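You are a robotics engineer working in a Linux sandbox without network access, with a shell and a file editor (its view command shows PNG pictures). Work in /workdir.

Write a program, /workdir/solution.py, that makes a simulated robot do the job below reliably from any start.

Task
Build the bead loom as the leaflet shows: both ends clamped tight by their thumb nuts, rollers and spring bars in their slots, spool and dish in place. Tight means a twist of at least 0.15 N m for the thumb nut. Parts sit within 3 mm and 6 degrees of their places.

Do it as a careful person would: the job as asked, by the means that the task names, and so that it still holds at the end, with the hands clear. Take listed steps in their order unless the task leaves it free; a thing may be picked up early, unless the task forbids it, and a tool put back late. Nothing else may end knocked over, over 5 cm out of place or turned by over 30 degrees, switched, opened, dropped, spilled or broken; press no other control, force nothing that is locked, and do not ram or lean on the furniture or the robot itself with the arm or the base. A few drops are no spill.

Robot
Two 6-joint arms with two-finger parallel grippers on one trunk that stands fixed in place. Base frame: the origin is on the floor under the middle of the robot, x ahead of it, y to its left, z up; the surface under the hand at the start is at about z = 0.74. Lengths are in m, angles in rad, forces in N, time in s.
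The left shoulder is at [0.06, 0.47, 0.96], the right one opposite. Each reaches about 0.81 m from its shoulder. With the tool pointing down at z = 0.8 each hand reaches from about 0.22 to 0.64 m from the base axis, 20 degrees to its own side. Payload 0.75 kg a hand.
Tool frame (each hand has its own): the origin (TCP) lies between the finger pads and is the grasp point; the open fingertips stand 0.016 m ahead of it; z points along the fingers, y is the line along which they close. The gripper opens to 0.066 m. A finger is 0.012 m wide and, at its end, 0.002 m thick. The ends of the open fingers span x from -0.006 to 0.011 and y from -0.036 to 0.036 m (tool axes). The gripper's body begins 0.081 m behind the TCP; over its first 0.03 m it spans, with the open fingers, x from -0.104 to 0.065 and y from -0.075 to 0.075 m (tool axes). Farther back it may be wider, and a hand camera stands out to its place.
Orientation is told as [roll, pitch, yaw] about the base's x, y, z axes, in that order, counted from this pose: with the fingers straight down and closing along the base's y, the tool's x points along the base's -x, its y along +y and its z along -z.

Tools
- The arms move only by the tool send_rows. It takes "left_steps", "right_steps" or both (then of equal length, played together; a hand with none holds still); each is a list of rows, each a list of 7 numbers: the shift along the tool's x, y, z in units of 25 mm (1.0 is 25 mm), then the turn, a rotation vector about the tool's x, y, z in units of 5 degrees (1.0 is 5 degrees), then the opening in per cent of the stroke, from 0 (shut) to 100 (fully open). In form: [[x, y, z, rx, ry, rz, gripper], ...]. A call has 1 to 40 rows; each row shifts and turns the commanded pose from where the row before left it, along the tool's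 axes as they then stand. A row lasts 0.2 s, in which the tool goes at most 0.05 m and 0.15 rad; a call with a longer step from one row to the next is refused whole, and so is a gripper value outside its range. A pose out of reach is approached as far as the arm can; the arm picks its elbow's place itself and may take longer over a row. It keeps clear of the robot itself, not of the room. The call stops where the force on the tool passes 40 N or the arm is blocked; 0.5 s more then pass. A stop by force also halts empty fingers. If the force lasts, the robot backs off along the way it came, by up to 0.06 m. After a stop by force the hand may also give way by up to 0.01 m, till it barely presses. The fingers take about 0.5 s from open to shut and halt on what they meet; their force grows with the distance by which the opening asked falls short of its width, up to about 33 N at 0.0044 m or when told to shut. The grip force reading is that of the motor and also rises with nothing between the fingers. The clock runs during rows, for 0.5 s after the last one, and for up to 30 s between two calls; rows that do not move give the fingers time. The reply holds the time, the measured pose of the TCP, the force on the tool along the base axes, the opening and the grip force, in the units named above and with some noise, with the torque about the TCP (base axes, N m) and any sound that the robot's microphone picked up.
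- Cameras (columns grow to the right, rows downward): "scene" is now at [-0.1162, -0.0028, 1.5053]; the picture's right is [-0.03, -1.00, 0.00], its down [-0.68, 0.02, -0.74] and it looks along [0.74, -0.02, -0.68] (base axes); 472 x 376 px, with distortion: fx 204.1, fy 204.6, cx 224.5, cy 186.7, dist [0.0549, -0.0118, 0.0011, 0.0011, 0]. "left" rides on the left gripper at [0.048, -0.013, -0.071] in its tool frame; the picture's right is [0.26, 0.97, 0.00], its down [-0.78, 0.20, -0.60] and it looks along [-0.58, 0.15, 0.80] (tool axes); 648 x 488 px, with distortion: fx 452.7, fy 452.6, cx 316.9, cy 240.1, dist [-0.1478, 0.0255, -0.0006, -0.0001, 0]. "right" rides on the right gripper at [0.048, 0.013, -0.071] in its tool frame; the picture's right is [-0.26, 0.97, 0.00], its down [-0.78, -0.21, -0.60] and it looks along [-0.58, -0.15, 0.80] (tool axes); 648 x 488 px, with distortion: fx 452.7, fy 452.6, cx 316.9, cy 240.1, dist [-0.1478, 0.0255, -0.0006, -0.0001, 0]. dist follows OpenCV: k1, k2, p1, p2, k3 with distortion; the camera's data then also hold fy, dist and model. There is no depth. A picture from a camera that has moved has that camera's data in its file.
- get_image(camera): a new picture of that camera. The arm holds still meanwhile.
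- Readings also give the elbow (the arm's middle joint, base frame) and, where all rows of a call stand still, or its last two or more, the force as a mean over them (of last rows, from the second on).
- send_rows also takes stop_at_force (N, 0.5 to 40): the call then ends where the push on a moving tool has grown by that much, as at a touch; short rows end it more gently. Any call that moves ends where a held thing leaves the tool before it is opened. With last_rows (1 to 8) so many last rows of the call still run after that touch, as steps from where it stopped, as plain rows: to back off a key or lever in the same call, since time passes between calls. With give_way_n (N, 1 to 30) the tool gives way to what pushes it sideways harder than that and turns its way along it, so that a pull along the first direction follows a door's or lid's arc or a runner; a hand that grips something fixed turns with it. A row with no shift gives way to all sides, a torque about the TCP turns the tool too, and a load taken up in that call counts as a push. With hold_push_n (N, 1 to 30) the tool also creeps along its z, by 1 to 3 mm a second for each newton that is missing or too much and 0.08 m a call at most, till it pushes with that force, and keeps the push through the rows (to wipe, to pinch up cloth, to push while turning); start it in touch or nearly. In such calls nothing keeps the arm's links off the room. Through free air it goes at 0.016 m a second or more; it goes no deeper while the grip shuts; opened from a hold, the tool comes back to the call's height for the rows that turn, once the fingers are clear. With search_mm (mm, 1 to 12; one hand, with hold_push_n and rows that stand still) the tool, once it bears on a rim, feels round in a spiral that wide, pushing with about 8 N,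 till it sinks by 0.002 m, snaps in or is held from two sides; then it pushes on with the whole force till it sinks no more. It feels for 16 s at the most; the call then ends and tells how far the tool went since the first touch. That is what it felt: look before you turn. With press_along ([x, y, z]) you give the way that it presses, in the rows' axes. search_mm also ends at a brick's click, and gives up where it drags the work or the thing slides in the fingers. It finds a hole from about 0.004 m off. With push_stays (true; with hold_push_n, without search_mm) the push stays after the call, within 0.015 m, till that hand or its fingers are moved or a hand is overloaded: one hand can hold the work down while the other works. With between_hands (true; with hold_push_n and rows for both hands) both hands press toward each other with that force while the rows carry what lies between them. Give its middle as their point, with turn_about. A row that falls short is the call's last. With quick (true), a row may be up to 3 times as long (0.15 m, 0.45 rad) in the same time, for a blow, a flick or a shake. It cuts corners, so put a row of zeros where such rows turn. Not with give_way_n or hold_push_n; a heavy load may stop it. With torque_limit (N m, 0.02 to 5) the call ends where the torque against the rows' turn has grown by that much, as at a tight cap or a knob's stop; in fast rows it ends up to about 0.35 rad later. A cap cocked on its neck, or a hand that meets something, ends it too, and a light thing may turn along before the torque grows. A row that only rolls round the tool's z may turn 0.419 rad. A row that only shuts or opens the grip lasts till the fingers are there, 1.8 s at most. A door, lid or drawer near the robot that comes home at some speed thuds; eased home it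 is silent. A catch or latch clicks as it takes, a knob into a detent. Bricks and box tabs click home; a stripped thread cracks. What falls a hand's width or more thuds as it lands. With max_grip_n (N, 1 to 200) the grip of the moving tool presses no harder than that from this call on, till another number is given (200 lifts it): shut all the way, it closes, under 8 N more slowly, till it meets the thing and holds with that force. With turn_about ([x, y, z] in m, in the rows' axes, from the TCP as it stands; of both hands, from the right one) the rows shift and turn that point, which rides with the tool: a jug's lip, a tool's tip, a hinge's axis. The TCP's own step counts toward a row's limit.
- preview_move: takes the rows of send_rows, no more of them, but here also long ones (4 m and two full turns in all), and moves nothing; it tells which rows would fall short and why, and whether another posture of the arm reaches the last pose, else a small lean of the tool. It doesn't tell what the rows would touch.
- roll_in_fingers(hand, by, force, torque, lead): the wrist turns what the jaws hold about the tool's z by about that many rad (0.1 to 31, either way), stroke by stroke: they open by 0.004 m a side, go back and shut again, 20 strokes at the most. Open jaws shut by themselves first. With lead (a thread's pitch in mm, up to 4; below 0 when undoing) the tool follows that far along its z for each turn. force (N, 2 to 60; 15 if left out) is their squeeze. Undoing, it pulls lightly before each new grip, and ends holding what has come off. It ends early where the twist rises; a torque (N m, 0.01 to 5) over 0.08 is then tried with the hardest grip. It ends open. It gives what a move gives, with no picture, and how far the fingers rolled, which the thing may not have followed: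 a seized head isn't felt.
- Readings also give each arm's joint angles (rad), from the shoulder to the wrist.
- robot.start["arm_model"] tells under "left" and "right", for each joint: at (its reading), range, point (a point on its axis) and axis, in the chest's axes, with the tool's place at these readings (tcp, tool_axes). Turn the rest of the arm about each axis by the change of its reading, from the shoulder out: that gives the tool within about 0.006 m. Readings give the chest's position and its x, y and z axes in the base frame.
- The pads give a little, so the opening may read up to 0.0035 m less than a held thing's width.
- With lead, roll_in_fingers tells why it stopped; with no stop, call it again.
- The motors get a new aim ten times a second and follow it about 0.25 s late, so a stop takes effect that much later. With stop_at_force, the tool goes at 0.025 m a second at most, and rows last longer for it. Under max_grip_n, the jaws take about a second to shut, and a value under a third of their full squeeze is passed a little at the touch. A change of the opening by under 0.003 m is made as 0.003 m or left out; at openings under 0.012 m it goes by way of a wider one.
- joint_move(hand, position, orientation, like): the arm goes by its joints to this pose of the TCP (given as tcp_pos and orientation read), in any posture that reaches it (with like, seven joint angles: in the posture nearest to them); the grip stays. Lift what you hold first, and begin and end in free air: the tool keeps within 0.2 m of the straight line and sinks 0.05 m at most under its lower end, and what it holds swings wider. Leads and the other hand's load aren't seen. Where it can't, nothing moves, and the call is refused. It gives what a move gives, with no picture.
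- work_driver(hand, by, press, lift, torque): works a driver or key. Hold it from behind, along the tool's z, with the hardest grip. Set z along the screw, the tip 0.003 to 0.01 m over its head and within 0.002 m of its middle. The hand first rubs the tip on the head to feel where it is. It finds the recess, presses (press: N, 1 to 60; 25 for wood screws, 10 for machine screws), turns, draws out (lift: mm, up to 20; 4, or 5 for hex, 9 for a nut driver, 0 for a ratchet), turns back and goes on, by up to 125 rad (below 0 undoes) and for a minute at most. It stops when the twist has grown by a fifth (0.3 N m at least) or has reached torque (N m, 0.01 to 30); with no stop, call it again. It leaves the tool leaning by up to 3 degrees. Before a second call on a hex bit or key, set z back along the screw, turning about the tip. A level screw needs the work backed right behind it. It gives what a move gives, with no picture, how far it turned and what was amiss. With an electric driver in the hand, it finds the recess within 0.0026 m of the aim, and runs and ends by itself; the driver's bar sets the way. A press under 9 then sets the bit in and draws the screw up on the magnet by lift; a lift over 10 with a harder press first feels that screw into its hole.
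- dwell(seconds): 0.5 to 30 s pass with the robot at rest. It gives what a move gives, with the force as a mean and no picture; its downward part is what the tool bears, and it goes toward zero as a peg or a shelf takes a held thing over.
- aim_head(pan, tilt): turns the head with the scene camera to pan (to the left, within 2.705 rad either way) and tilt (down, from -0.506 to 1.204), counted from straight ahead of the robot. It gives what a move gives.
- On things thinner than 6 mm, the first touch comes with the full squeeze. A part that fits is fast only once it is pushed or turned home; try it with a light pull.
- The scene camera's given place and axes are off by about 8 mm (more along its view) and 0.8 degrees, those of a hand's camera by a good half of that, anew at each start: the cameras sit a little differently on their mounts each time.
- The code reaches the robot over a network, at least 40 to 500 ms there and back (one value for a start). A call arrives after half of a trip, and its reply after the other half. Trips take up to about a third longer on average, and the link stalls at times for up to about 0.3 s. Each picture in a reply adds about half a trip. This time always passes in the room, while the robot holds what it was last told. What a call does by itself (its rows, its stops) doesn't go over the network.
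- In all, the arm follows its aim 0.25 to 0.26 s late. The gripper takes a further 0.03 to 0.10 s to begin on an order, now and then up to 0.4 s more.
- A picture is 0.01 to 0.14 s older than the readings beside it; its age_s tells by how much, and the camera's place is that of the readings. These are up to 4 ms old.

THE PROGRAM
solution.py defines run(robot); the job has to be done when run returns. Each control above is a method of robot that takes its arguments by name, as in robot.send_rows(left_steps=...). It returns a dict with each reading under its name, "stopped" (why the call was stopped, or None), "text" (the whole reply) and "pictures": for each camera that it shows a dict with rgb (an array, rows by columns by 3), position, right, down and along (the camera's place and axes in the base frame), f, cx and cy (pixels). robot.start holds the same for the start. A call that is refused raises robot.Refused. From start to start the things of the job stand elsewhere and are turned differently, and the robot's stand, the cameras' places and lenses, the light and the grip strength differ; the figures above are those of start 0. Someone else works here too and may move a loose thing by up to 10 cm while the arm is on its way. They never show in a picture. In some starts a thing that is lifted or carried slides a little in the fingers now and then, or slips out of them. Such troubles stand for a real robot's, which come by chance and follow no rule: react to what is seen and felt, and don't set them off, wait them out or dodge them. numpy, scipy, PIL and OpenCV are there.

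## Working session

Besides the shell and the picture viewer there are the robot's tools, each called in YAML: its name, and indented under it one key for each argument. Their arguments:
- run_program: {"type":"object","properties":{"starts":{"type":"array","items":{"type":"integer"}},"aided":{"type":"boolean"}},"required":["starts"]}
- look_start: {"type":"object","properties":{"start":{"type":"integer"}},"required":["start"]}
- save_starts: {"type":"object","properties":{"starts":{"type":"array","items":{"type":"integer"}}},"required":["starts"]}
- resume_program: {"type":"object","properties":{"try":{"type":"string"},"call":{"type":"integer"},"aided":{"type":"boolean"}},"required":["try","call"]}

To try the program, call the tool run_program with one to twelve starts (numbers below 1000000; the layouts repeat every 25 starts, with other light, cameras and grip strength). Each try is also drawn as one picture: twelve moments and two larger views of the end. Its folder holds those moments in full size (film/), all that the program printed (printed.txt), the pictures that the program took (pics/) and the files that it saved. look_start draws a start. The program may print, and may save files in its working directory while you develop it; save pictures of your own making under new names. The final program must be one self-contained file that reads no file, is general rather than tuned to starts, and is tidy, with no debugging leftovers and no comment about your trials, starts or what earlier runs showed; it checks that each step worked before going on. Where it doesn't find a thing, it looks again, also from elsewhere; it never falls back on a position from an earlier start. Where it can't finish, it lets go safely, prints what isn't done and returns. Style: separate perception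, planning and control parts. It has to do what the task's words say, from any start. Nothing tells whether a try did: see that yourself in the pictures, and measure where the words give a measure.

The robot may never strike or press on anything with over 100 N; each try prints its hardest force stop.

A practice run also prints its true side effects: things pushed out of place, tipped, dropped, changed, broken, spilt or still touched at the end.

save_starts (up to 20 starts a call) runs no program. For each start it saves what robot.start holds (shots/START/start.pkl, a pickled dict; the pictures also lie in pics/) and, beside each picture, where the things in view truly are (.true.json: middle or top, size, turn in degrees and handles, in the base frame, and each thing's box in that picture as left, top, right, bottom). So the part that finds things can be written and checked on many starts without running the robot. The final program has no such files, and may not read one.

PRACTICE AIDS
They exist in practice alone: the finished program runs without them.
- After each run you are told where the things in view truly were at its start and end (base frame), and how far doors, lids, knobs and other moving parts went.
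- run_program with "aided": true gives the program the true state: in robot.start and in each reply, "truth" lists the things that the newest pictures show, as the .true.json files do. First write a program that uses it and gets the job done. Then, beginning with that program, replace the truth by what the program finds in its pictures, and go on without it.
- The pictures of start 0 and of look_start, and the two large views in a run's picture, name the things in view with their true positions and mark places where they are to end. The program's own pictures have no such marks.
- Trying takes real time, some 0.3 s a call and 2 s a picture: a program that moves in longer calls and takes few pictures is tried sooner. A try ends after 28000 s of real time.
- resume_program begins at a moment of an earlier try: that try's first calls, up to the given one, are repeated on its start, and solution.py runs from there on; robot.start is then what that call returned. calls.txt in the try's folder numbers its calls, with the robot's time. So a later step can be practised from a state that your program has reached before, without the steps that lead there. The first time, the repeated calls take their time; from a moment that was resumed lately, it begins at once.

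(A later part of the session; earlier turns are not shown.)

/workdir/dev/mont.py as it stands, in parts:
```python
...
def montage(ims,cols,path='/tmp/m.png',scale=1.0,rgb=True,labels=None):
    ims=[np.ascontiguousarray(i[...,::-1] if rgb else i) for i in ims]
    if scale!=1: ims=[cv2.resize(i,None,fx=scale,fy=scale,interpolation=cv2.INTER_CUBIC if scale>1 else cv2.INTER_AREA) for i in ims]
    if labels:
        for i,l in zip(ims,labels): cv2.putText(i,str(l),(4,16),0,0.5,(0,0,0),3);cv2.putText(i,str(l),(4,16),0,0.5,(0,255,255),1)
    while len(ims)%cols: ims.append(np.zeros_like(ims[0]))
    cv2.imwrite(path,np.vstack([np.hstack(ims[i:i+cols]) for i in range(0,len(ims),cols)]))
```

View /tmp/m.png

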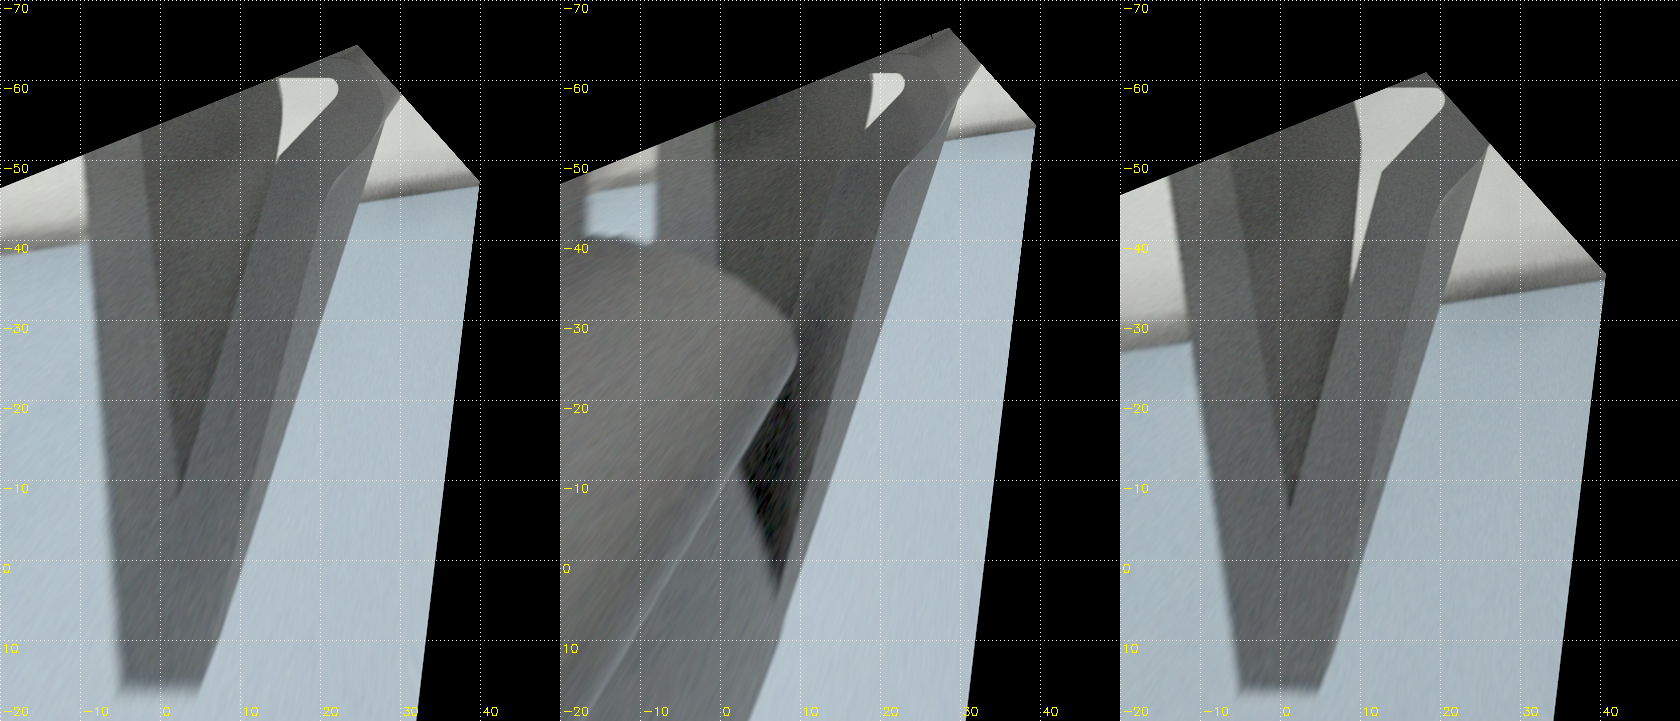

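```bash
cd /workdir; ls; ls dev runs; wc -l dev/*.py; cat dev/base.py dev/kin.py
```

```text
dev
pics
runs
shots
solution.py
start0
dev:
an1.py
an2.py
an3.py
an4.py
base.py
e1.py
e2.py
e3.py
e4.py
geo.py
kin.py
mont.py
plot.py

runs:
002_start1
004_start2
005_start3
006_start29
006_start4
007_start9
   30 dev/an1.py
   36 dev/an2.py
   26 dev/an3.py
   73 dev/an4.py
   28 dev/base.py
   19 dev/e1.py
   29 dev/e2.py
   31 dev/e3.py
   46 dev/e4.py
  160 dev/geo.py
   28 dev/kin.py
    8 dev/mont.py
   16 dev/plot.py
  530 total
import numpy as np, cv2, pickle, time
from scipy.spatial.transform import Rotation as Rot
R0=np.diag([-1.,1,-1])
def rpy2R(o): return Rot.from_euler('xyz',o).as_matrix()@R0
def R2rpy(R): return Rot.from_matrix(R@R0.T).as_euler('xyz')
def show(r,h):
    return f"t={r['t']} p={r[h+'_tcp_pos']} o={r[h+'_orientation']} f={r[h+'_ft_force']} m={r[h+'_moment']} w={r[h+'_gripper_width']} gf={r[h+'_gripper_force']} q={r[h+'_joint angles']} stop={r['stopped']}"
class Arm:
    def __init__(s,robot,h):
        s.robot=robot;s.h=h;s.r=robot.start
        s.p=np.array(s.r[h+'_tcp_pos']);s.R=rpy2R(s.r[h+'_orientation']);s.g=100*min(1,s.r[h+'_gripper_width']/0.066)
    def meas(s): return np.array(s.r[s.h+'_tcp_pos']),rpy2R(s.r[s.h+'_orientation'])
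    def rows(s,p,R,g,v=0.03,w=0.12):
        rv=Rot.from_matrix(s.R.T@R).as_rotvec()
        n=int(max(1,np.ceil(np.linalg.norm(p-s.p)/v),np.ceil(np.linalg.norm(rv)/w)))
        out=[];Rc=s.R
        for i in range(n):
            d=Rc.T@(p-s.p)/n
            out.append([*(d/0.025),*(rv/n/np.radians(5)),g]);Rc=Rc@Rot.from_rotvec(rv/n).as_matrix()
        return [[float(x) for x in r] for r in out]
    def go(s,p,R=None,g=None,v=0.03,w=0.12,still=0,**kw):
        p=np.array(p,float);R=s.R if R is None else R;g=s.g if g is None else g
        rows=s.rows(p,R,g,v,w)+[[0,0,0,0,0,0,g]]*still
        for i in range(0,len(rows),40):
            s.r=s.robot.send_rows(**{s.h+'_steps':rows[i:i+40]},**kw)
        s.p=p;s.R=R;s.g=g
        print('go',s.h,np.round(p,4),np.round(R2rpy(R),3),'->',show(s.r,s.h),list(s.r['pictures']))
        return s.r
import numpy as np
from scipy.spatial.transform import Rotation as Rot
J6=[0,1,3,4,5,6]
class Kin:
    def __init__(s,m,chest=(0,0,0.96)):
        s.at=np.array(m['at'])[J6];s.rng=np.array(m['range'])[J6]
        s.pt=np.array(m['point'])[J6]+chest;s.ax=np.array(m['axis'])[J6];s.ax/=np.linalg.norm(s.ax,axis=1)[:,None]
        s.p0=np.array(m['tcp'])+chest;u,_,v=np.linalg.svd(np.array(m['tool_axes']).T);s.R0=u@v
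    def fk(s,q,jac=False):
        R=np.eye(3);t=np.zeros(3);A=[];P=[]
        for i in range(6):
            A.append(R@s.ax[i]);P.append(R@s.pt[i]+t)
            Ri=Rot.from_rotvec(s.ax[i]*(q[i]-s.at[i])).as_matrix()
            t=t+R@(s.pt[i]-Ri@s.pt[i]);R=R@Ri
        p=R@s.p0+t
        if jac:
            A=np.array(A);P=np.array(P)
            return p,R@s.R0,np.vstack([np.cross(A,p-P).T,A.T])
        return p,R@s.R0
    def ik(s,p,R,q):
        q=np.array(q,float)
        for it in range(60):
            pc,Rc,J=s.fk(q,True)
            e=np.r_[p-pc,Rot.from_matrix(R@Rc.T).as_rotvec()]
            if np.abs(e).max()<1e-6: return q,True
            d=np.linalg.solve(J.T@J+1e-5*np.eye(6),J.T@e)
            q=np.clip(q+d*min(1,0.4/np.abs(d).max()),s.rng[:,0],s.rng[:,1])
        return q,False
```

```bash
cd /workdir; cat dev/geo.py dev/mont.py
```

```text
import numpy as np, cv2
from scipy.spatial import ConvexHull
from scipy.spatial.transform import Rotation
MM=1e-3
def pose(R=None,t=(0,0,0)):
    T=np.eye(4)
    if R is not None: T[:3,:3]=R
    T[:3,3]=t
    return T
def rot(v): return cv2.Rodrigues(np.asarray(v,float))[0]
def rotvec(R): return Rotation.from_matrix(R[:3,:3]).as_rotvec()
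def inv(T): return pose(T[:3,:3].T,-T[:3,:3].T@T[:3,3])
def apply(T,X): return np.asarray(X,float)@T[:3,:3].T+T[:3,3]
def unit(v): return v/np.linalg.norm(v,axis=-1,keepdims=True)
def flat(x,y,z,yaw): return pose(rot([0,0,yaw]),(x,y,z))
class Shape:
    def __init__(s,step):
        s.step=step;s.rows=[];s.cyls=[];s.hulls=[];s.planes=[]
    def edge(s,a,b,n1,n2,n=None,margin=0.8):
        a,b=np.array(a,float),np.array(b,float);L=np.linalg.norm(b-a)
        n=n or max(1,int(L/s.step+.5))
        for f in (np.arange(n)+.5)/n:
            s.rows.append(np.r_[(a+f*(b-a))*MM,(b-a)/L,n1,n2])
    def ring(s,c,r,z,n1,n2,n=None):
        n=n or max(12,int(2*np.pi*r/s.step))
        for a in (np.arange(n)+.5)*2*np.pi/n:
            e=np.array([np.cos(a),np.sin(a),0]);k=np.array([0,0,1.])
            s.rows.append(np.r_[(np.array([c[0],c[1],z])+r*e)*MM,np.cross(k,e),n1[0]*e+n1[1]*k,n2[0]*e+n2[1]*k])
    def solid(s,pts):
        pts=np.array(pts,float)*MM;h=ConvexHull(pts);s.hulls.append(pts[h.vertices])
        s.planes.append(np.unique(np.round(h.equations,6),axis=0))
    def box(s,x,y,z): s.solid([(a,b,c) for a in x for b in y for c in z])
    def cyl(s,c,r,z0,z1,n=None,edges=True):
        a=np.arange(16)*np.pi/8
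        s.solid([(c[0]+r*np.cos(t),c[1]+r*np.sin(t),z) for t in a for z in(z0,z1)])
        if edges:
            n=n or max(1,int((z1-z0)/s.step+.5))
            for f in (np.arange(n)+.5)/n: s.cyls.append(np.array([c[0],c[1],z0+f*(z1-z0),r])*MM)
    def done(s):
        s.rows=np.array(s.rows).reshape(-1,12);s.cyls=np.array(s.cyls).reshape(-1,4);return s
    def contour(s,eye):
        P,Tn,n1,n2=np.split(s.rows,4,axis=1);v=unit(eye-P)
        keep=np.maximum((v*n1).sum(1),(v*n2).sum(1))>0.02
        C=s.cyls;d=eye[:2]-C[:,:2];az=np.arctan2(d[:,1],d[:,0]);half=np.arccos(np.minimum(1,C[:,3]/np.linalg.norm(d,axis=1)))
        Q=[np.c_[C[:,0]+C[:,3]*np.cos(az+k*half),C[:,1]+C[:,3]*np.sin(az+k*half),C[:,2]] for k in(1,-1)]
        P=np.vstack([P]+Q);Tn=np.vstack([Tn,np.tile([0,0,1.],(2*len(C),1))]);keep=np.r_[keep,half>0,half>0]
        return P,Tn,keep&~s.hides(P,eye)
    def hides(s,P,eye,shrink=0.0002):
        out=np.zeros(len(P),bool)
        for pl in s.planes:
            a=P@pl[:,:3].T+pl[:,3]+shrink;b=eye@pl[:,:3].T+pl[:,3]+shrink
            with np.errstate(all='ignore'): t=a/(a-b)
            enter=np.where((a>0)&(b<=0),t,0).max(1);leave=np.where((a<=0)&(b>0),t,1).min(1)
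            out|=(enter<leave)&~((a>0)&(b>0)).any(1)
        return out
class View:
    def __init__(s,pic):
        K=np.array([[pic['f'],0,pic['cx']],[0,pic['fy'],pic['cy']],[0,0,1]]);h,w=pic['rgb'].shape[:2]
        s.f=pic['f'];s.size=(w+60,h+44);s.c=np.array([pic['cx']+30,pic['cy']+22])
        K2=np.array([[s.f,0,s.c[0]],[0,s.f,s.c[1]],[0,0,1]])
        mx,my=cv2.initUndistortRectifyMap(K,np.array(pic['dist']),None,K2,s.size,cv2.CV_32FC1)
        s.rgb=cv2.remap(pic['rgb'],mx,my,cv2.INTER_CUBIC,borderMode=cv2.BORDER_REPLICATE)
        s.ok=(mx>1)&(mx<w-2)&(my>1)&(my<h-2)
        u,_,v=np.linalg.svd(np.array([pic['right'],pic['down'],pic['along']]).T)
        s.read=pose(u@v,pic['position'])
        s.img=cv2.GaussianBlur(s.rgb.astype(np.float32),(0,0),0.6)
        dark=(cv2.GaussianBlur(s.rgb,(0,0),2).max(2)<58).astype(np.uint8)
        dark=cv2.morphologyEx(dark,cv2.MORPH_OPEN,np.ones((17,17),np.uint8))
        s.ok&=cv2.dilate(dark,np.ones((13,13),np.uint8))==0
    def px(s,X): return s.f*X[...,:2]/X[...,2:]+s.c
    def lines(s,T,P,Tn):
        X=apply(T,P);uv=s.px(X);d=s.px(X+1e-4*Tn@T[:3,:3].T)-uv;d=unit(d+1e-12)
        return X,uv,np.c_[-d[:,1],d[:,0]]
    def inside(s,uv):
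        i=np.round(uv).astype(int);ok=(i>=0).all(1)&(i<s.size).all(1);ok[ok]=s.ok[i[ok,1],i[ok,0]];return ok
    def search(s,uv,n,reach):
        k=np.arange(-reach-2,reach+2.01,0.5);tn=np.c_[n[:,1],-n[:,0]];prof=0
        for a in(-1.5,0,1.5):
            g=((uv+a*tn)[:,None]+k[None,:,None]*n[:,None]).astype(np.float32)
            prof=prof+cv2.remap(s.img,g[...,0],g[...,1],cv2.INTER_LINEAR)/3
        d=(prof[:,2:]-prof[:,:-2]);lum=d.mean(2,keepdims=True)
        m=np.sqrt((lum**2).sum(2)+2*((d-lum)**2).sum(2));k=k[1:-1]
        m=cv2.GaussianBlur(m,(5,1),1.0)
        peak=(m[:,1:-1]>=m[:,:-2])&(m[:,1:-1]>m[:,2:]);kk=k[1:-1]
        sc=np.where(peak,np.sqrt(m[:,1:-1])*np.exp(-.5*(kk/(.7*reach))**2),0);j=sc.argmax(1)+1;i=np.arange(len(uv))
        a,b,c=m[i,j-1],m[i,j],m[i,j+1]
        off=k[j]+0.25*(a-c)/np.minimum(a-2*b+c,-1e-6)
        return off,np.where(sc.max(1)>0,b,0)
def fit(v,shape,T,reaches=(12,8,5,3,2,2),prior=None):
    T=T.copy()
    for reach in reaches:
        P,Tn,keep=shape.contour(inv(T)[:3,3]);P,Tn=P[keep],Tn[keep]
        X,uv,n=v.lines(T,P,Tn);ok=v.inside(uv)&(X[:,2]>0.02);P,uv,n=P[ok],uv[ok],n[ok]
        off,st=v.search(uv,n,reach);tg=uv+off[:,None]*n;w0=np.clip((st-2)/6,0,1)
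        for it in range(4):
            X=apply(T,P);r=((tg-v.px(X))*n).sum(1);w=w0/(1+(r/(.25*reach))**2)**2
            g=np.c_[n*v.f/X[:,2:],-(n*X[:,:2]).sum(1)*v.f/X[:,2]**2];J=np.c_[g,np.cross(X-T[:3,3],g)]
            H=J.T@(J*w[:,None])+np.diag([1e4]*3+[300]*3);d=np.linalg.solve(H,J.T@(w*r))
            T=pose(rot(d[3:])@T[:3,:3],T[:3,3]+d[:3])
    return T,(w0*(np.abs(r)<1)).mean()
def draw(v,shape,T,scale=2,im=None):
    if im is None: im=cv2.resize(v.rgb,None,fx=scale,fy=scale,interpolation=cv2.INTER_CUBIC)
    P,Tn,keep=shape.contour(inv(T)[:3,3]);X,uv,n=v.lines(T,P[keep],Tn[keep])
    for (u,nn,o) in zip((uv+.5)*scale-.5,n,v.inside(uv)):
        t=np.array([nn[1],-nn[0]])*1.2*scale
        if np.abs(u).max()<5000: cv2.line(im,tuple(np.int32((u-t)*16)),tuple(np.int32((u+t)*16)),(0,255,0) if o else (255,0,0),1,cv2.LINE_AA,4)
    return im
def bundle(views,Ts,make,par,free,iters=3):
    from scipy.optimize import least_squares
    par=dict(par);Ts=list(Ts)
    for it in range(iters):
        sh=make(par);dsh=[make({**par,k:par[k]+.01}) for k in free];data=[]
        for i,v in enumerate(views):
            Ts[i],_=fit(v,sh,Ts[i],(3,2));T=Ts[i];eye=inv(T)[:3,3]
            P,Tn,keep=sh.contour(eye);X,uv,n=v.lines(T,P,Tn);keep&=v.inside(uv)
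            dP=np.array([(d.contour(eye)[0]-P)[keep]/.01 for d in dsh]);P,uv,n=P[keep],uv[keep],n[keep]
            off,st=v.search(uv,n,3);data.append((P,dP,uv+off[:,None]*n,n,np.sqrt(np.clip((st-2)/6,0,1))))
        def res(x):
            o=[x[:len(free)]*.3]
            for i,(P,dP,tg,n,w) in enumerate(data):
                c=x[len(free)+6*i:][:6];T=pose(rot(c[3:]*.01)@Ts[i][:3,:3],Ts[i][:3,3]+c[:3]*MM)
                o+=[w*((tg-views[i].px(apply(T,P+np.tensordot(x[:len(free)],dP,1))))*n).sum(1),c*.05]
            return np.concatenate(o)
        r=least_squares(res,np.zeros(len(free)+6*len(views)),loss='cauchy',f_scale=.5,max_nfev=25)
        for k,d in zip(free,r.x): par[k]+=d
        for i in range(len(views)):
            c=r.x[len(free)+6*i:][:6];Ts[i]=pose(rot(c[3:]*.01)@Ts[i][:3,:3],Ts[i][:3,3]+c[:3]*MM)
    print({k:round(float(x),2) for k,x in par.items()},'med',np.median(np.abs(r.fun)))
    return par,Ts
X_,Y_,Z_=np.eye(3)
def slab(s,hx,hy,z0,z1,r,nx,ny,bottom=True):
    s.box((-hx,hx),(-hy,hy),(z0,z1-1.2))
    for k in(1,-1):
        for z,n in((z1,Z_),(z0,-Z_))[:1+bottom]:
            s.edge((-hx+r,k*hy,z),(hx-r,k*hy,z),k*Y_,n,nx);s.edge((k*hx,-hy+r,z),(k*hx,hy-r,z),k*X_,n,ny)
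END=dict(hx=56,hy=28.95,tf=9.5,h1=-38,h2=22,rh=3.2,x0=-1.75,tc=7.65,H=62.7,s0=6.65,s1=13.5,sz=52.65,x1=26,L=39.5,r0=37.7,r1=46.6,rz=25.5,x2=55.1,c=1.9,yo=28.8)
def make_end(p):
    g=type('o',(),p);s=Shape(3.0);slab(s,g.hx,g.hy,0,g.tf,3,34,17)
    for h in(g.h1,g.h2): s.ring((h,0),g.rh,g.tf-1,(-1,0),(0,1),16)
    c=g.c
    prof=[(g.x0,g.tf),(g.x0,g.H-c),(g.x0+c,g.H),(g.s0-c,g.H),(g.s0,g.H-c),(g.s0,g.sz),(g.s1,g.sz),(g.s1,g.H-c),(g.s1+c,g.H),(g.x1-c,g.H),(g.x1,g.H-c),(g.x1,g.L-c),(g.x1+c,g.L),(g.r0-c,g.L),(g.r0,g.L-c),(g.r0,g.rz),(g.r1,g.rz),(g.r1,g.L-c),(g.r1+c,g.L),(g.x2-c,g.L),(g.x2,g.L-c),(g.x2,g.tf)]
    cnt=[16,1,2,1,3,2,3,1,3,1,7,1,3,1,4,3,4,1,2,1,9]
    prof=np.array(prof);d=unit(np.diff(prof,axis=0));N=np.c_[-d[:,1],0*d[:,0],d[:,0]]
    for k in(1,-1):
        ys=(k*g.yo,k*(g.yo-g.tc))
        for y,ny in zip(ys,(k*Y_,-k*Y_)):
            for a,b,n,m in zip(prof,prof[1:],N,cnt): s.edge((a[0],y,a[1]),(b[0],y,b[1]),n,ny,m)
        for a,n1,n2 in zip(prof[1:],N,N[1:]): s.edge((a[0],ys[0],a[1]),(a[0],ys[1],a[1]),n1,n2,2)
        s.edge((g.x0,ys[1],g.tf),(g.x2,ys[1],g.tf),-k*Y_,-k*Y_,18)
        for i0,i1 in((1,4),(5,6),(7,10),(11,14),(15,16),(17,20)):
            pp=list(prof[i0:i1+1])+[(prof[i0][0],g.tf-1),(prof[i1][0],g.tf-1)]
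            s.solid([(x,y,z) for x,z in pp for y in ys])
    return s.done()
BOARD=dict(hx=168,hy=60,t=20,sx=64.1,sh=42.2,sr=2.7,dx=124.1,dh=28.9,dr=2.7,py=36,ph=46.2,pr=2.8,ry=-26.05,rr=25.3,rz=14)
def make_board(p):
    g=type('o',(),p);s=Shape(5.0);slab(s,g.hx,g.hy,0,g.t,8,60,22,False)
    for c,r,h,n in[((g.sx,0),g.sr,g.sh,8),((-g.sx,0),g.sr,g.sh,8),((g.dx,0),g.dr,g.dh,3),((-g.dx,0),g.dr,g.dh,3),((0,g.py),g.pr,g.ph,9)]:
        s.cyl(c,r,g.t,h-1,n);s.ring(c,r-.6,h,(0,1),(0,1),10);s.ring(c,r,g.t,(1,0),(1,0),10)
    s.ring((0,g.ry),g.rr,g.t-1,(-1,0),(-1,0),36)
    return s.done()
import cv2,numpy as np
def montage(ims,cols,path='/tmp/m.png',scale=1.0,rgb=True,labels=None):
    ims=[np.ascontiguousarray(i[...,::-1] if rgb else i) for i in ims]
    if scale!=1: ims=[cv2.resize(i,None,fx=scale,fy=scale,interpolation=cv2.INTER_CUBIC if scale>1 else cv2.INTER_AREA) for i in ims]
    if labels:
        for i,l in zip(ims,labels): cv2.putText(i,str(l),(4,16),0,0.5,(0,0,0),3);cv2.putText(i,str(l),(4,16),0,0.5,(0,255,255),1)
    while len(ims)%cols: ims.append(np.zeros_like(ims[0]))
    cv2.imwrite(path,np.vstack([np.hstack(ims[i:i+cols]) for i in range(0,len(ims),cols)]))
```

```bash
cd /workdir; cat dev/an3.py dev/an4.py dev/e4.py; cat shots/0/pics/000_scene.true.json | head -c 3000
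```

```text
import sys;sys.path.insert(0,'dev')
from mont import *;import pickle,time
from geo import *;from kin import *;from base import rpy2R;from plot import *
from scipy.optimize import least_squares
np.set_printoptions(precision=2,suppress=True,linewidth=170)
def D(c): return pose(rot(c[3:]),c[:3])
log=pickle.load(open('runs/005_start3/log.pkl','rb'));k=Kin(pickle.load(open('shots/3/start.pkl','rb'))['arm_model']['left'])
F=lambda q:pose(*k.fk(q)[::-1])
Te=pickle.load(open('/tmp/Tend.pkl','rb'));Tb=pickle.load(open('/tmp/Tb.pkl','rb'))
L=[]
for i,T in list(enumerate(Te))+[(12+i,T@pose(t=(0,0,-.0022))) for i,T in enumerate(Tb)]:
    l=log[i];v=View(l['pic']);l['T'],q=fit(v,make_end(END) if i<9 else make_board(BOARD),T,(5,3,2,2));r=l['read']
    l['qr']=k.ik(np.array(r['left_tcp_pos']),rpy2R(r['left_orientation']),np.array(r['left_joint angles'])[J6])[0]
    l['W']=flat(.406,.262,.74,np.radians(76)) if i<9 else flat(.467,.02,.74,np.radians(28));l['cam']=v.read;L.append(l)
M0=inv(F(L[0]['qr']))@L[0]['cam']
def res(x):
    o=[]
    for l in L:
        E=inv(F(l['qr']+x[:6])@M0@D(x[6:12]))@pose(t=x[12:15])@l['W'];c=inv(l['T'])@np.array([0,0,.2,1])
        o.append(np.r_[((E-l['T'])@c)[:3]*1e3,3*np.degrees(rotvec(E@inv(l['T'])))])
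    return np.r_[np.ravel(o),x[6:9]/.004,x[9:12]/.007,x[12:15]/.01,x[:6]/.05]
r=least_squares(res,np.zeros(15),loss='cauchy');x=r.x
print('off deg',np.degrees(x[:6]),'mount',x[6:9]*1e3,np.degrees(x[9:12]),'base',x[12:15]*1e3)
for l,e in zip(L,r.fun[:6*len(L)].reshape(-1,6)):
    Tt=pose(t=x[12:15])@l['W']@inv(l['T'])@inv(M0@D(x[6:12]));qt=k.ik(Tt[:3,3],Tt[:3,:3],l['qr'])[0]
    print(l['qr'],'tilt %.2f'%(np.pi-l['qr'][[1,2,4]].sum()),np.degrees(qt-l['qr']),e/[1,1,1,3,3,3])
import sys;sys.path.insert(0,'dev')
from mont import *;import pickle,time
from geo import *;from kin import *;from base import rpy2R
from scipy.optimize import least_squares
np.set_printoptions(precision=2,suppress=True,linewidth=170)
m,log=pickle.load(open('runs/007_start9/log.pkl','rb'))
def D(c): return pose(rot(c[3:]),c[:3])
def mount0(v,r,h): return inv(pose(rpy2R(r[h+'_orientation']),r[h+'_tcp_pos']))@v.read
FIN=dict(xa=6.,xb=-6.,zt=16.,t=1.5,kf=.3,kb=0.,ko=.3,ki=0.,y0=0.)
def make_f(p,w):
    g=type('o',(),p);s=Shape(1.5)
    for k in(1,-1):
        y=w/2+g.y0;P=lambda x,yy,d:(x,k*(y+yy),g.zt-d)
        s.edge(P(g.xa,0,0),P(g.xb,0,0),-k*Y_,-k*Y_,8)
        s.edge(P(g.xb,0,0),P(g.xb+g.kb*40,g.ki*40,40),-k*Y_,-k*Y_,20)
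        s.edge(P(g.xa,g.t,0),P(g.xa+g.kf*25,g.t+g.ko*25,25),X_,X_,16)
    return s.done()
# rough start from hand-picked points
obs=[(0,-1,(172,85),(168,129),(0,92),(0,430)),(0,1,(478,162),(459,201),(647,252),(513,487)),(2,-1,(270,106),(263,145),(40,137),(138,487)),(2,1,(393,139),(377,177),(630,278),(406,487))]
p=log[0]['pic'];K=np.array([[p['f'],0,p['cx']],[0,p['fy'],p['cy']],[0,0,1]])
und=lambda uv:np.r_[cv2.undistortPoints(np.array([[uv]],float),K,p['dist'])[0,0],1]
M0=mount0(View(p),log[0]['read'],'left')
def res(x):
    M=M0@D(x[:6]*1e-3);g=dict(zip(FIN,x[6:]));o=[x[:3]/4,x[3:6]/7,[(g['zt']-16)*10,(g['xa']+g['xb'])*10,g['y0']*3,g['ki']*100,(g['t']-1.5)*3]];Mi=inv(M)
    for i,k,a,b,c,d in obs:
        y=log[i]['read']['left_gripper_width']*500+g['y0'];pr=lambda X:(lambda Y:Y/Y[2])(apply(Mi,np.array(X)*MM))
        A=pr((g['xa'],k*y,g['zt']));B=pr((g['xb'],k*y,g['zt']));o+=[(A-und(a))[:2]*452,(B-und(b))[:2]*452]
        for P0,P1,u in((pr((g['xa'],k*(y+g['t']),g['zt'])),pr((g['xa']+g['kf']*20,k*(y+g['t']+g['ko']*20),g['zt']-20)),c),(B,pr((g['xb']+g['kb']*20,k*(y+g['ki']*20),g['zt']-20)),d)):
            l=np.cross(P0,P1);o.append([l@und(u)/np.linalg.norm(l[:2])*452])
    return np.concatenate(o)
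r=least_squares(res,np.r_[np.zeros(6),list(FIN.values())]);print(r.x,np.abs(r.fun).max())
par=dict(zip(FIN,r.x[6:]))
V=[View(l['pic']) for l in log[:10]]
for v in V: v.ok=np.zeros_like(v.ok);v.ok[30:-30,40:-40]=True
Ms={'left':M0@D(r.x[:6]*1e-3)};Mn={'left':M0,'right':mount0(V[5],log[5]['read'],'right')}
rng=np.random.default_rng(0)
T,q=max((fit(V[5],make_f(par,65.9),inv(Mn['right']@D(np.r_[rng.normal(0,.004,3),0,0,0])),(24,16,12,8,5,3,2)) for _ in range(20)),key=lambda a:a[1]);Ms['right']=inv(T);print(q)
use=[0,1,2,5,6,7];free=['xa','xb','t','kf','kb','ko','ki','y0']
for it in range(3):
    data=[]
    for i in use:
        h=log[i]['h'];w=log[i]['read'][h+'_gripper_width']*1e3;T=inv(Ms[h]);v=V[i];eye=Ms[h][:3,3];sh=make_f(par,w)
        P,Tn,keep=sh.contour(eye);X,uv,n=v.lines(T,P,Tn);keep&=v.inside(uv)
        dP=np.array([(make_f({**par,k:par[k]+.01},w).contour(eye)[0]-P)[keep]/.01 for k in free]);P,uv,n=P[keep],uv[keep],n[keep]
        off,st=v.search(uv,n,[8,4,3][it]);data.append((h,v,P,dP,uv+off[:,None]*n,n))
    def MM_(x,h): return Ms[h]@D(x[8+6*(h=='right'):][:6]*1e-3)
    def res(x):
        o=[((tg-v.px(apply(inv(MM_(x,h)),P+np.tensordot(x[:8],dP,1))))*n).sum(1) for h,v,P,dP,tg,n in data]
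        return np.r_[np.concatenate(o),(x[0]+x[1])*10,x[:8]*.1,np.concatenate([rotvec(inv(Mn[h])@MM_(x,h))/.007 for h in Ms])]
    r=least_squares(res,np.zeros(20),loss='cauchy',f_scale=.5)
    for k,d in zip(free,r.x): par[k]+=d
    Ms={h:MM_(r.x,h) for h in Ms};print({k:round(float(x),3) for k,x in par.items()},np.median(np.abs(r.fun)))
for h in Ms: print(h,(Ms[h][:3,3]-Mn[h][:3,3])*1e3,np.degrees(rotvec(Ms[h]@inv(Mn[h]))))
pickle.dump((par,Ms),open('/tmp/fin.pkl','wb'))
# inner face of the +y finger, rectified
def ortho(i,k):
    h=log[i]['h'];xs=np.arange(-.02,.05,.000125);zs=np.arange(-.07,.02,.000125);X,Z=np.meshgrid(xs,zs)
    uv=V[i].px(apply(inv(Ms[h]),np.dstack([X,np.full(X.shape,k*log[i]['read'][h+'_gripper_width']/2),Z]))).astype(np.float32)
    im=np.uint8(255*(cv2.remap(V[i].rgb,uv[...,0],uv[...,1],cv2.INTER_CUBIC)/255)**.5)
    for k in range(0,720,80):
        im[k,::4]=255;cv2.putText(im,str(k//8-70),(2,k+12),0,.4,(255,255,0))
        if k<560: im[::4,k]=255;cv2.putText(im,str(k//8-20),(k+2,715),0,.4,(255,255,0))
    return im
montage([ortho(3,1),ortho(4,1),ortho(2,1)],3)
# mean mount error over the saved starts
E=[]
for s in range(25):
    d=pickle.load(open(f'shots/{s}/start.pkl','rb'))
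    for h in Ms:
        v=View(d['pictures'][h]);v.ok=np.zeros_like(v.ok);v.ok[30:-30,40:-40]=True;Mn_=mount0(v,d,h);sh=make_f(par,66)
        T,q=max((fit(v,sh,inv(Mn_@D(np.r_[rng.normal(0,.005,3),0,0,0])),(24,16,12,8,5,3,2)) for _ in range(12)),key=lambda a:a[1])
        E.append(np.r_[(inv(T)[:3,3]-Mn_[:3,3])*1e3,np.degrees(rotvec(inv(T)@inv(Mn_))),q])
E=np.array(E);g=E[:,6]>.85;print(g.sum(),E[g].mean(0),E[g].std(0),np.abs(E[g]).max(0))
def run(robot):
    A={h:Arm(robot,h) for h in('left','right')}
    K={h:Kin(robot.start['arm_model'][h]) for h in A}
    log=[]
    def snap(h,tag):
        a=A[h];r=robot.get_image(camera=h);log.append(dict(tag=tag,h=h,pic=r['pictures'][h],read={k:v for k,v in a.r.items() if k not in('pictures',)}))
    def look(h,tgt,d,yaw,pitch,tag,zmin=0.81,roll=0):
        a=A[h]
        sh=np.array([0.06,0.47 if h=='left' else -0.47])
        az=np.arctan2(tgt[1]-sh[1],tgt[0]-sh[0])
        R=rpy2R([roll,pitch,az+yaw])
        cam=np.array([0.048,-0.013 if h=='left' else 0.013,-0.071]);al=np.array([-0.58,0.15 if h=='left' else -0.15,0.8])
        p=np.array(tgt)-R@(cam+al*d)
        q0=np.array(a.r[h+'_joint angles'])[J6]
        q,ok=K[h].ik(p,R,q0)
        if not ok or p[2]<zmin: print('skip',tag,p,ok);return
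        a.go(p,R,v=0.025,w=0.1,still=2);snap(h,tag)
    for h,s in(('left',1),('right',-1)):
        A[h].go([0.36,s*0.5,0.95],rpy2R([0,0,0]),still=2)
        for g in(100,70,40,15,0):
            A[h].go(A[h].p,g=g,still=5);snap(h,'finger')
        A[h].go(A[h].p,g=100)
    B=[0.418,0.055,0.76]
    for h in A:
        for yaw,pitch,d in[(0,0,0.3),(-.9,0.1,0.27),(.9,0,0.27),(0,-.35,.3),(0,.3,.24),(0.3,-.1,.23)]: look(h,B,d,yaw,pitch,'board',0.85)
        if h=='left':
            A[h].go([0.3,0.1,0.97],rpy2R([0,0.5,0]),still=2);snap(h,'edge')
            A[h].go([0.3,0.2,0.97],rpy2R([0,0.2,-1.8]),still=2);snap(h,'edge')
            A[h].go([0.45,0.3,0.93],rpy2R([0,0,-0.3]))
            for yaw,pitch,d in[(0,0.15,0.17),(0,0,0.17),(-0.8,0,0.17),(-1.3,0,0.17),(0.4,-0.3,0.22)]: look(h,[0.615,0.326,0.755],d,yaw,pitch,'rack',0.8)
            A[h].go([0.4,0.4,0.97],rpy2R([0,0,0]))
    h='right'
    A[h].go([0.45,-0.25,0.93],rpy2R([0,0,0.3]))
    for t,tag in(([0.506,-0.312,0.747],'nut'),([0.564,-0.336,0.757],'spool'),([0.605,-0.172,0.751],'dish')):
        for yaw,pitch,d in[(-0.3,0.25,0.15),(-0.5,-0.1,0.17),(-0.7,-0.4,0.24)]: look(h,t,d,yaw,pitch,tag,0.80)
    A[h].go([0.4,-0.4,0.97],rpy2R([0,0,0]))
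    a=A['left'];R=rpy2R([0,0,-0.42]);n=np.array([np.sin(.42),np.cos(.42),0]);p=np.array([0.418,0.055,0])+0.09*n
    a.go(p+[0,0,0.86],R,g=0);a.go(p+[0,0,0.78],v=.01,still=2)
    a.go(a.p+[0,0,0.768-a.meas()[0][2]],still=2)
    for i in range(9): a.go(a.p-0.01*n,v=.004)
    a.go(a.p+[0,0,.15],g=100)
    robot.aim_head(pan=0,tilt=0.95);robot.get_image(camera='scene')
    for x in(0.3,0.25,0.2,0.17,0.14):
        for yaw in(0,-1.57,-3):
            print('pv',x,yaw,robot.preview_move(left_steps=a.rows(np.array([x,0.03,0.97]),rpy2R([0,0,yaw]),100,.1,.5)+[[0,0,.18/.025,0,0,0,100]])['text'])
    pickle.dump((robot.start['arm_model'],log),open('log.pkl','wb'))
{"time_s": 0.0, "things": [{"name": "bead loom board", "centre": [0.461, 0.059, 0.763], "size": [0.336, 0.12, 0.046], "yaw": 20.0, "tilt": 0, "foot_top_z": [0.74, 0.786], "box": [187, 197, 234, 262]}, {"name": "bead loom end", "centre": [0.42, 0.29, 0.771], "size": [0.112, 0.058, 0.063], "yaw": -43.0, "tilt": 0, "foot_top_z": [0.74, 0.803], "box": [140, 219, 170, 248]}, {"name": "warp roller", "centre": [0.576, 0.346, 0.756], "size": [0.018, 0.018, 0.078], "yaw": -71.0, "tilt": 90, "foot_top_z": [0.746, 0.766], "box": [147, 201, 153, 214]}, {"name": "spring bar", "centre": [0.588, 0.31, 0.755], "size": [0.012, 0.012, 0.07], "yaw": -71.0, "tilt": 90, "foot_top_z": [0.748, 0.762], "box": [156, 200, 160, 211]}, {"name": "bead loom end", "centre": [0.45, -0.17, 0.771], "size": [0.112, 0.058, 0.063], "yaw": -40.0, "tilt": 0, "foot_top_z": [0.74, 0.803], "box": [246, 210, 270, 238]}, {"name": "warp roller", "centre": [0.601, 0.274, 0.756], "size": [0.018, 0.018, 0.078], "yaw": -71.0, "tilt": 90, "foot_top_z": [0.746, 0.766]}, {"name": "spring bar", "centre": [0.613, 0.239, 0.755], "size": [0.012, 0.012, 0.07], "yaw": -71.0, "tilt":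 90, "foot_top_z": [0.748, 0.762], "box": [172, 196, 176, 207]}, {"name": "bead dish", "centre": [0.614, -0.265, 0.751], "size": [0.05, 0.05, 0.022], "yaw": 75.0, "tilt": 0, "foot_top_z": [0.74, 0.762], "box": [266, 193, 275, 203]}, {"name": "warp spool", "centre": [0.705, -0.302, 0.757], "size": [0.028, 0.028, 0.034], "yaw": 59.0, "tilt": 0, "foot_top_z": [0.74, 0.774]}, {"name": "thumb nut", "centre": [0.624, -0.117, 0.747], "size": [0.026, 0.026, 0.014], "yaw": -116.0, "tilt": 0, "foot_top_z": [0.74, 0.754], "box": [240, 196, 245, 200]}, {"name": "thumb nut", "centre": [0.586, -0.199, 0.747], "size": [0.026, 0.026, 0.014], "yaw": -154.0, "tilt": 0, "foot_top_z": [0.74, 0.754], "box": [257, 200, 262, 205]}]}
```

View /workdir/start0/pics/000_scene.png

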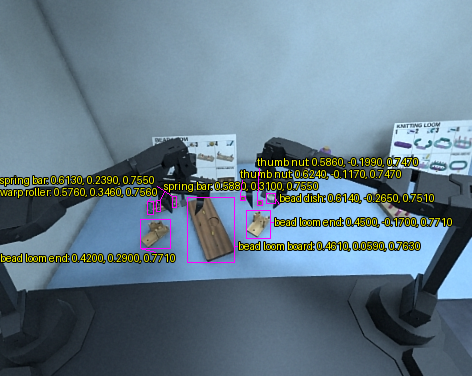

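```bash
cd /workdir; cat > /tmp/a.py <<'E'
import sys;sys.path.insert(0,'dev')
from mont import *;import pickle
from geo import *
m,log=pickle.load(open('runs/007_start9/log.pkl','rb'))
print([(i,l['tag']) for i,l in enumerate(log)])
montage([log[i]['pic']['rgb'] for i in (18,19,20,21,22,27)],3,'/tmp/m.png',labels=(18,19,20,21,22,27))
montage([log[i]['pic']['rgb'] for i in (28,29,30,31,33,34)],3,'/tmp/m2.png',labels=(28,29,30,31,33,34))
E
python3 /tmp/a.py; ls pics runs/*/pics | head -30
```

```text
[(0, 'finger'), (1, 'finger'), (2, 'finger'), (3, 'finger'), (4, 'finger'), (5, 'finger'), (6, 'finger'), (7, 'finger'), (8, 'finger'), (9, 'finger'), (10, 'board'), (11, 'board'), (12, 'board'), (13, 'board'), (14, 'board'), (15, 'board'), (16, 'edge'), (17, 'edge'), (18, 'rack'), (19, 'rack'), (20, 'rack'), (21, 'rack'), (22, 'rack'), (23, 'board'), (24, 'board'), (25, 'board'), (26, 'board'), (27, 'nut'), (28, 'nut'), (29, 'nut'), (30, 'spool'), (31, 'spool'), (32, 'spool'), (33, 'dish'), (34, 'dish')]
pics:

runs/002_start1/pics:
000_left.json
000_left.png
000_right.json
000_right.png
000_scene.json
000_scene.png

runs/004_start2/pics:
000_left.json
000_left.png
000_right.json
000_right.png
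000_scene.json
000_scene.png
003_left.json
003_left.png
006_left.json
006_left.png
008_left.json
008_left.png
010_left.json
010_left.png
013_left.json
013_left.png

runs/005_start3/pics:
000_left.json
```

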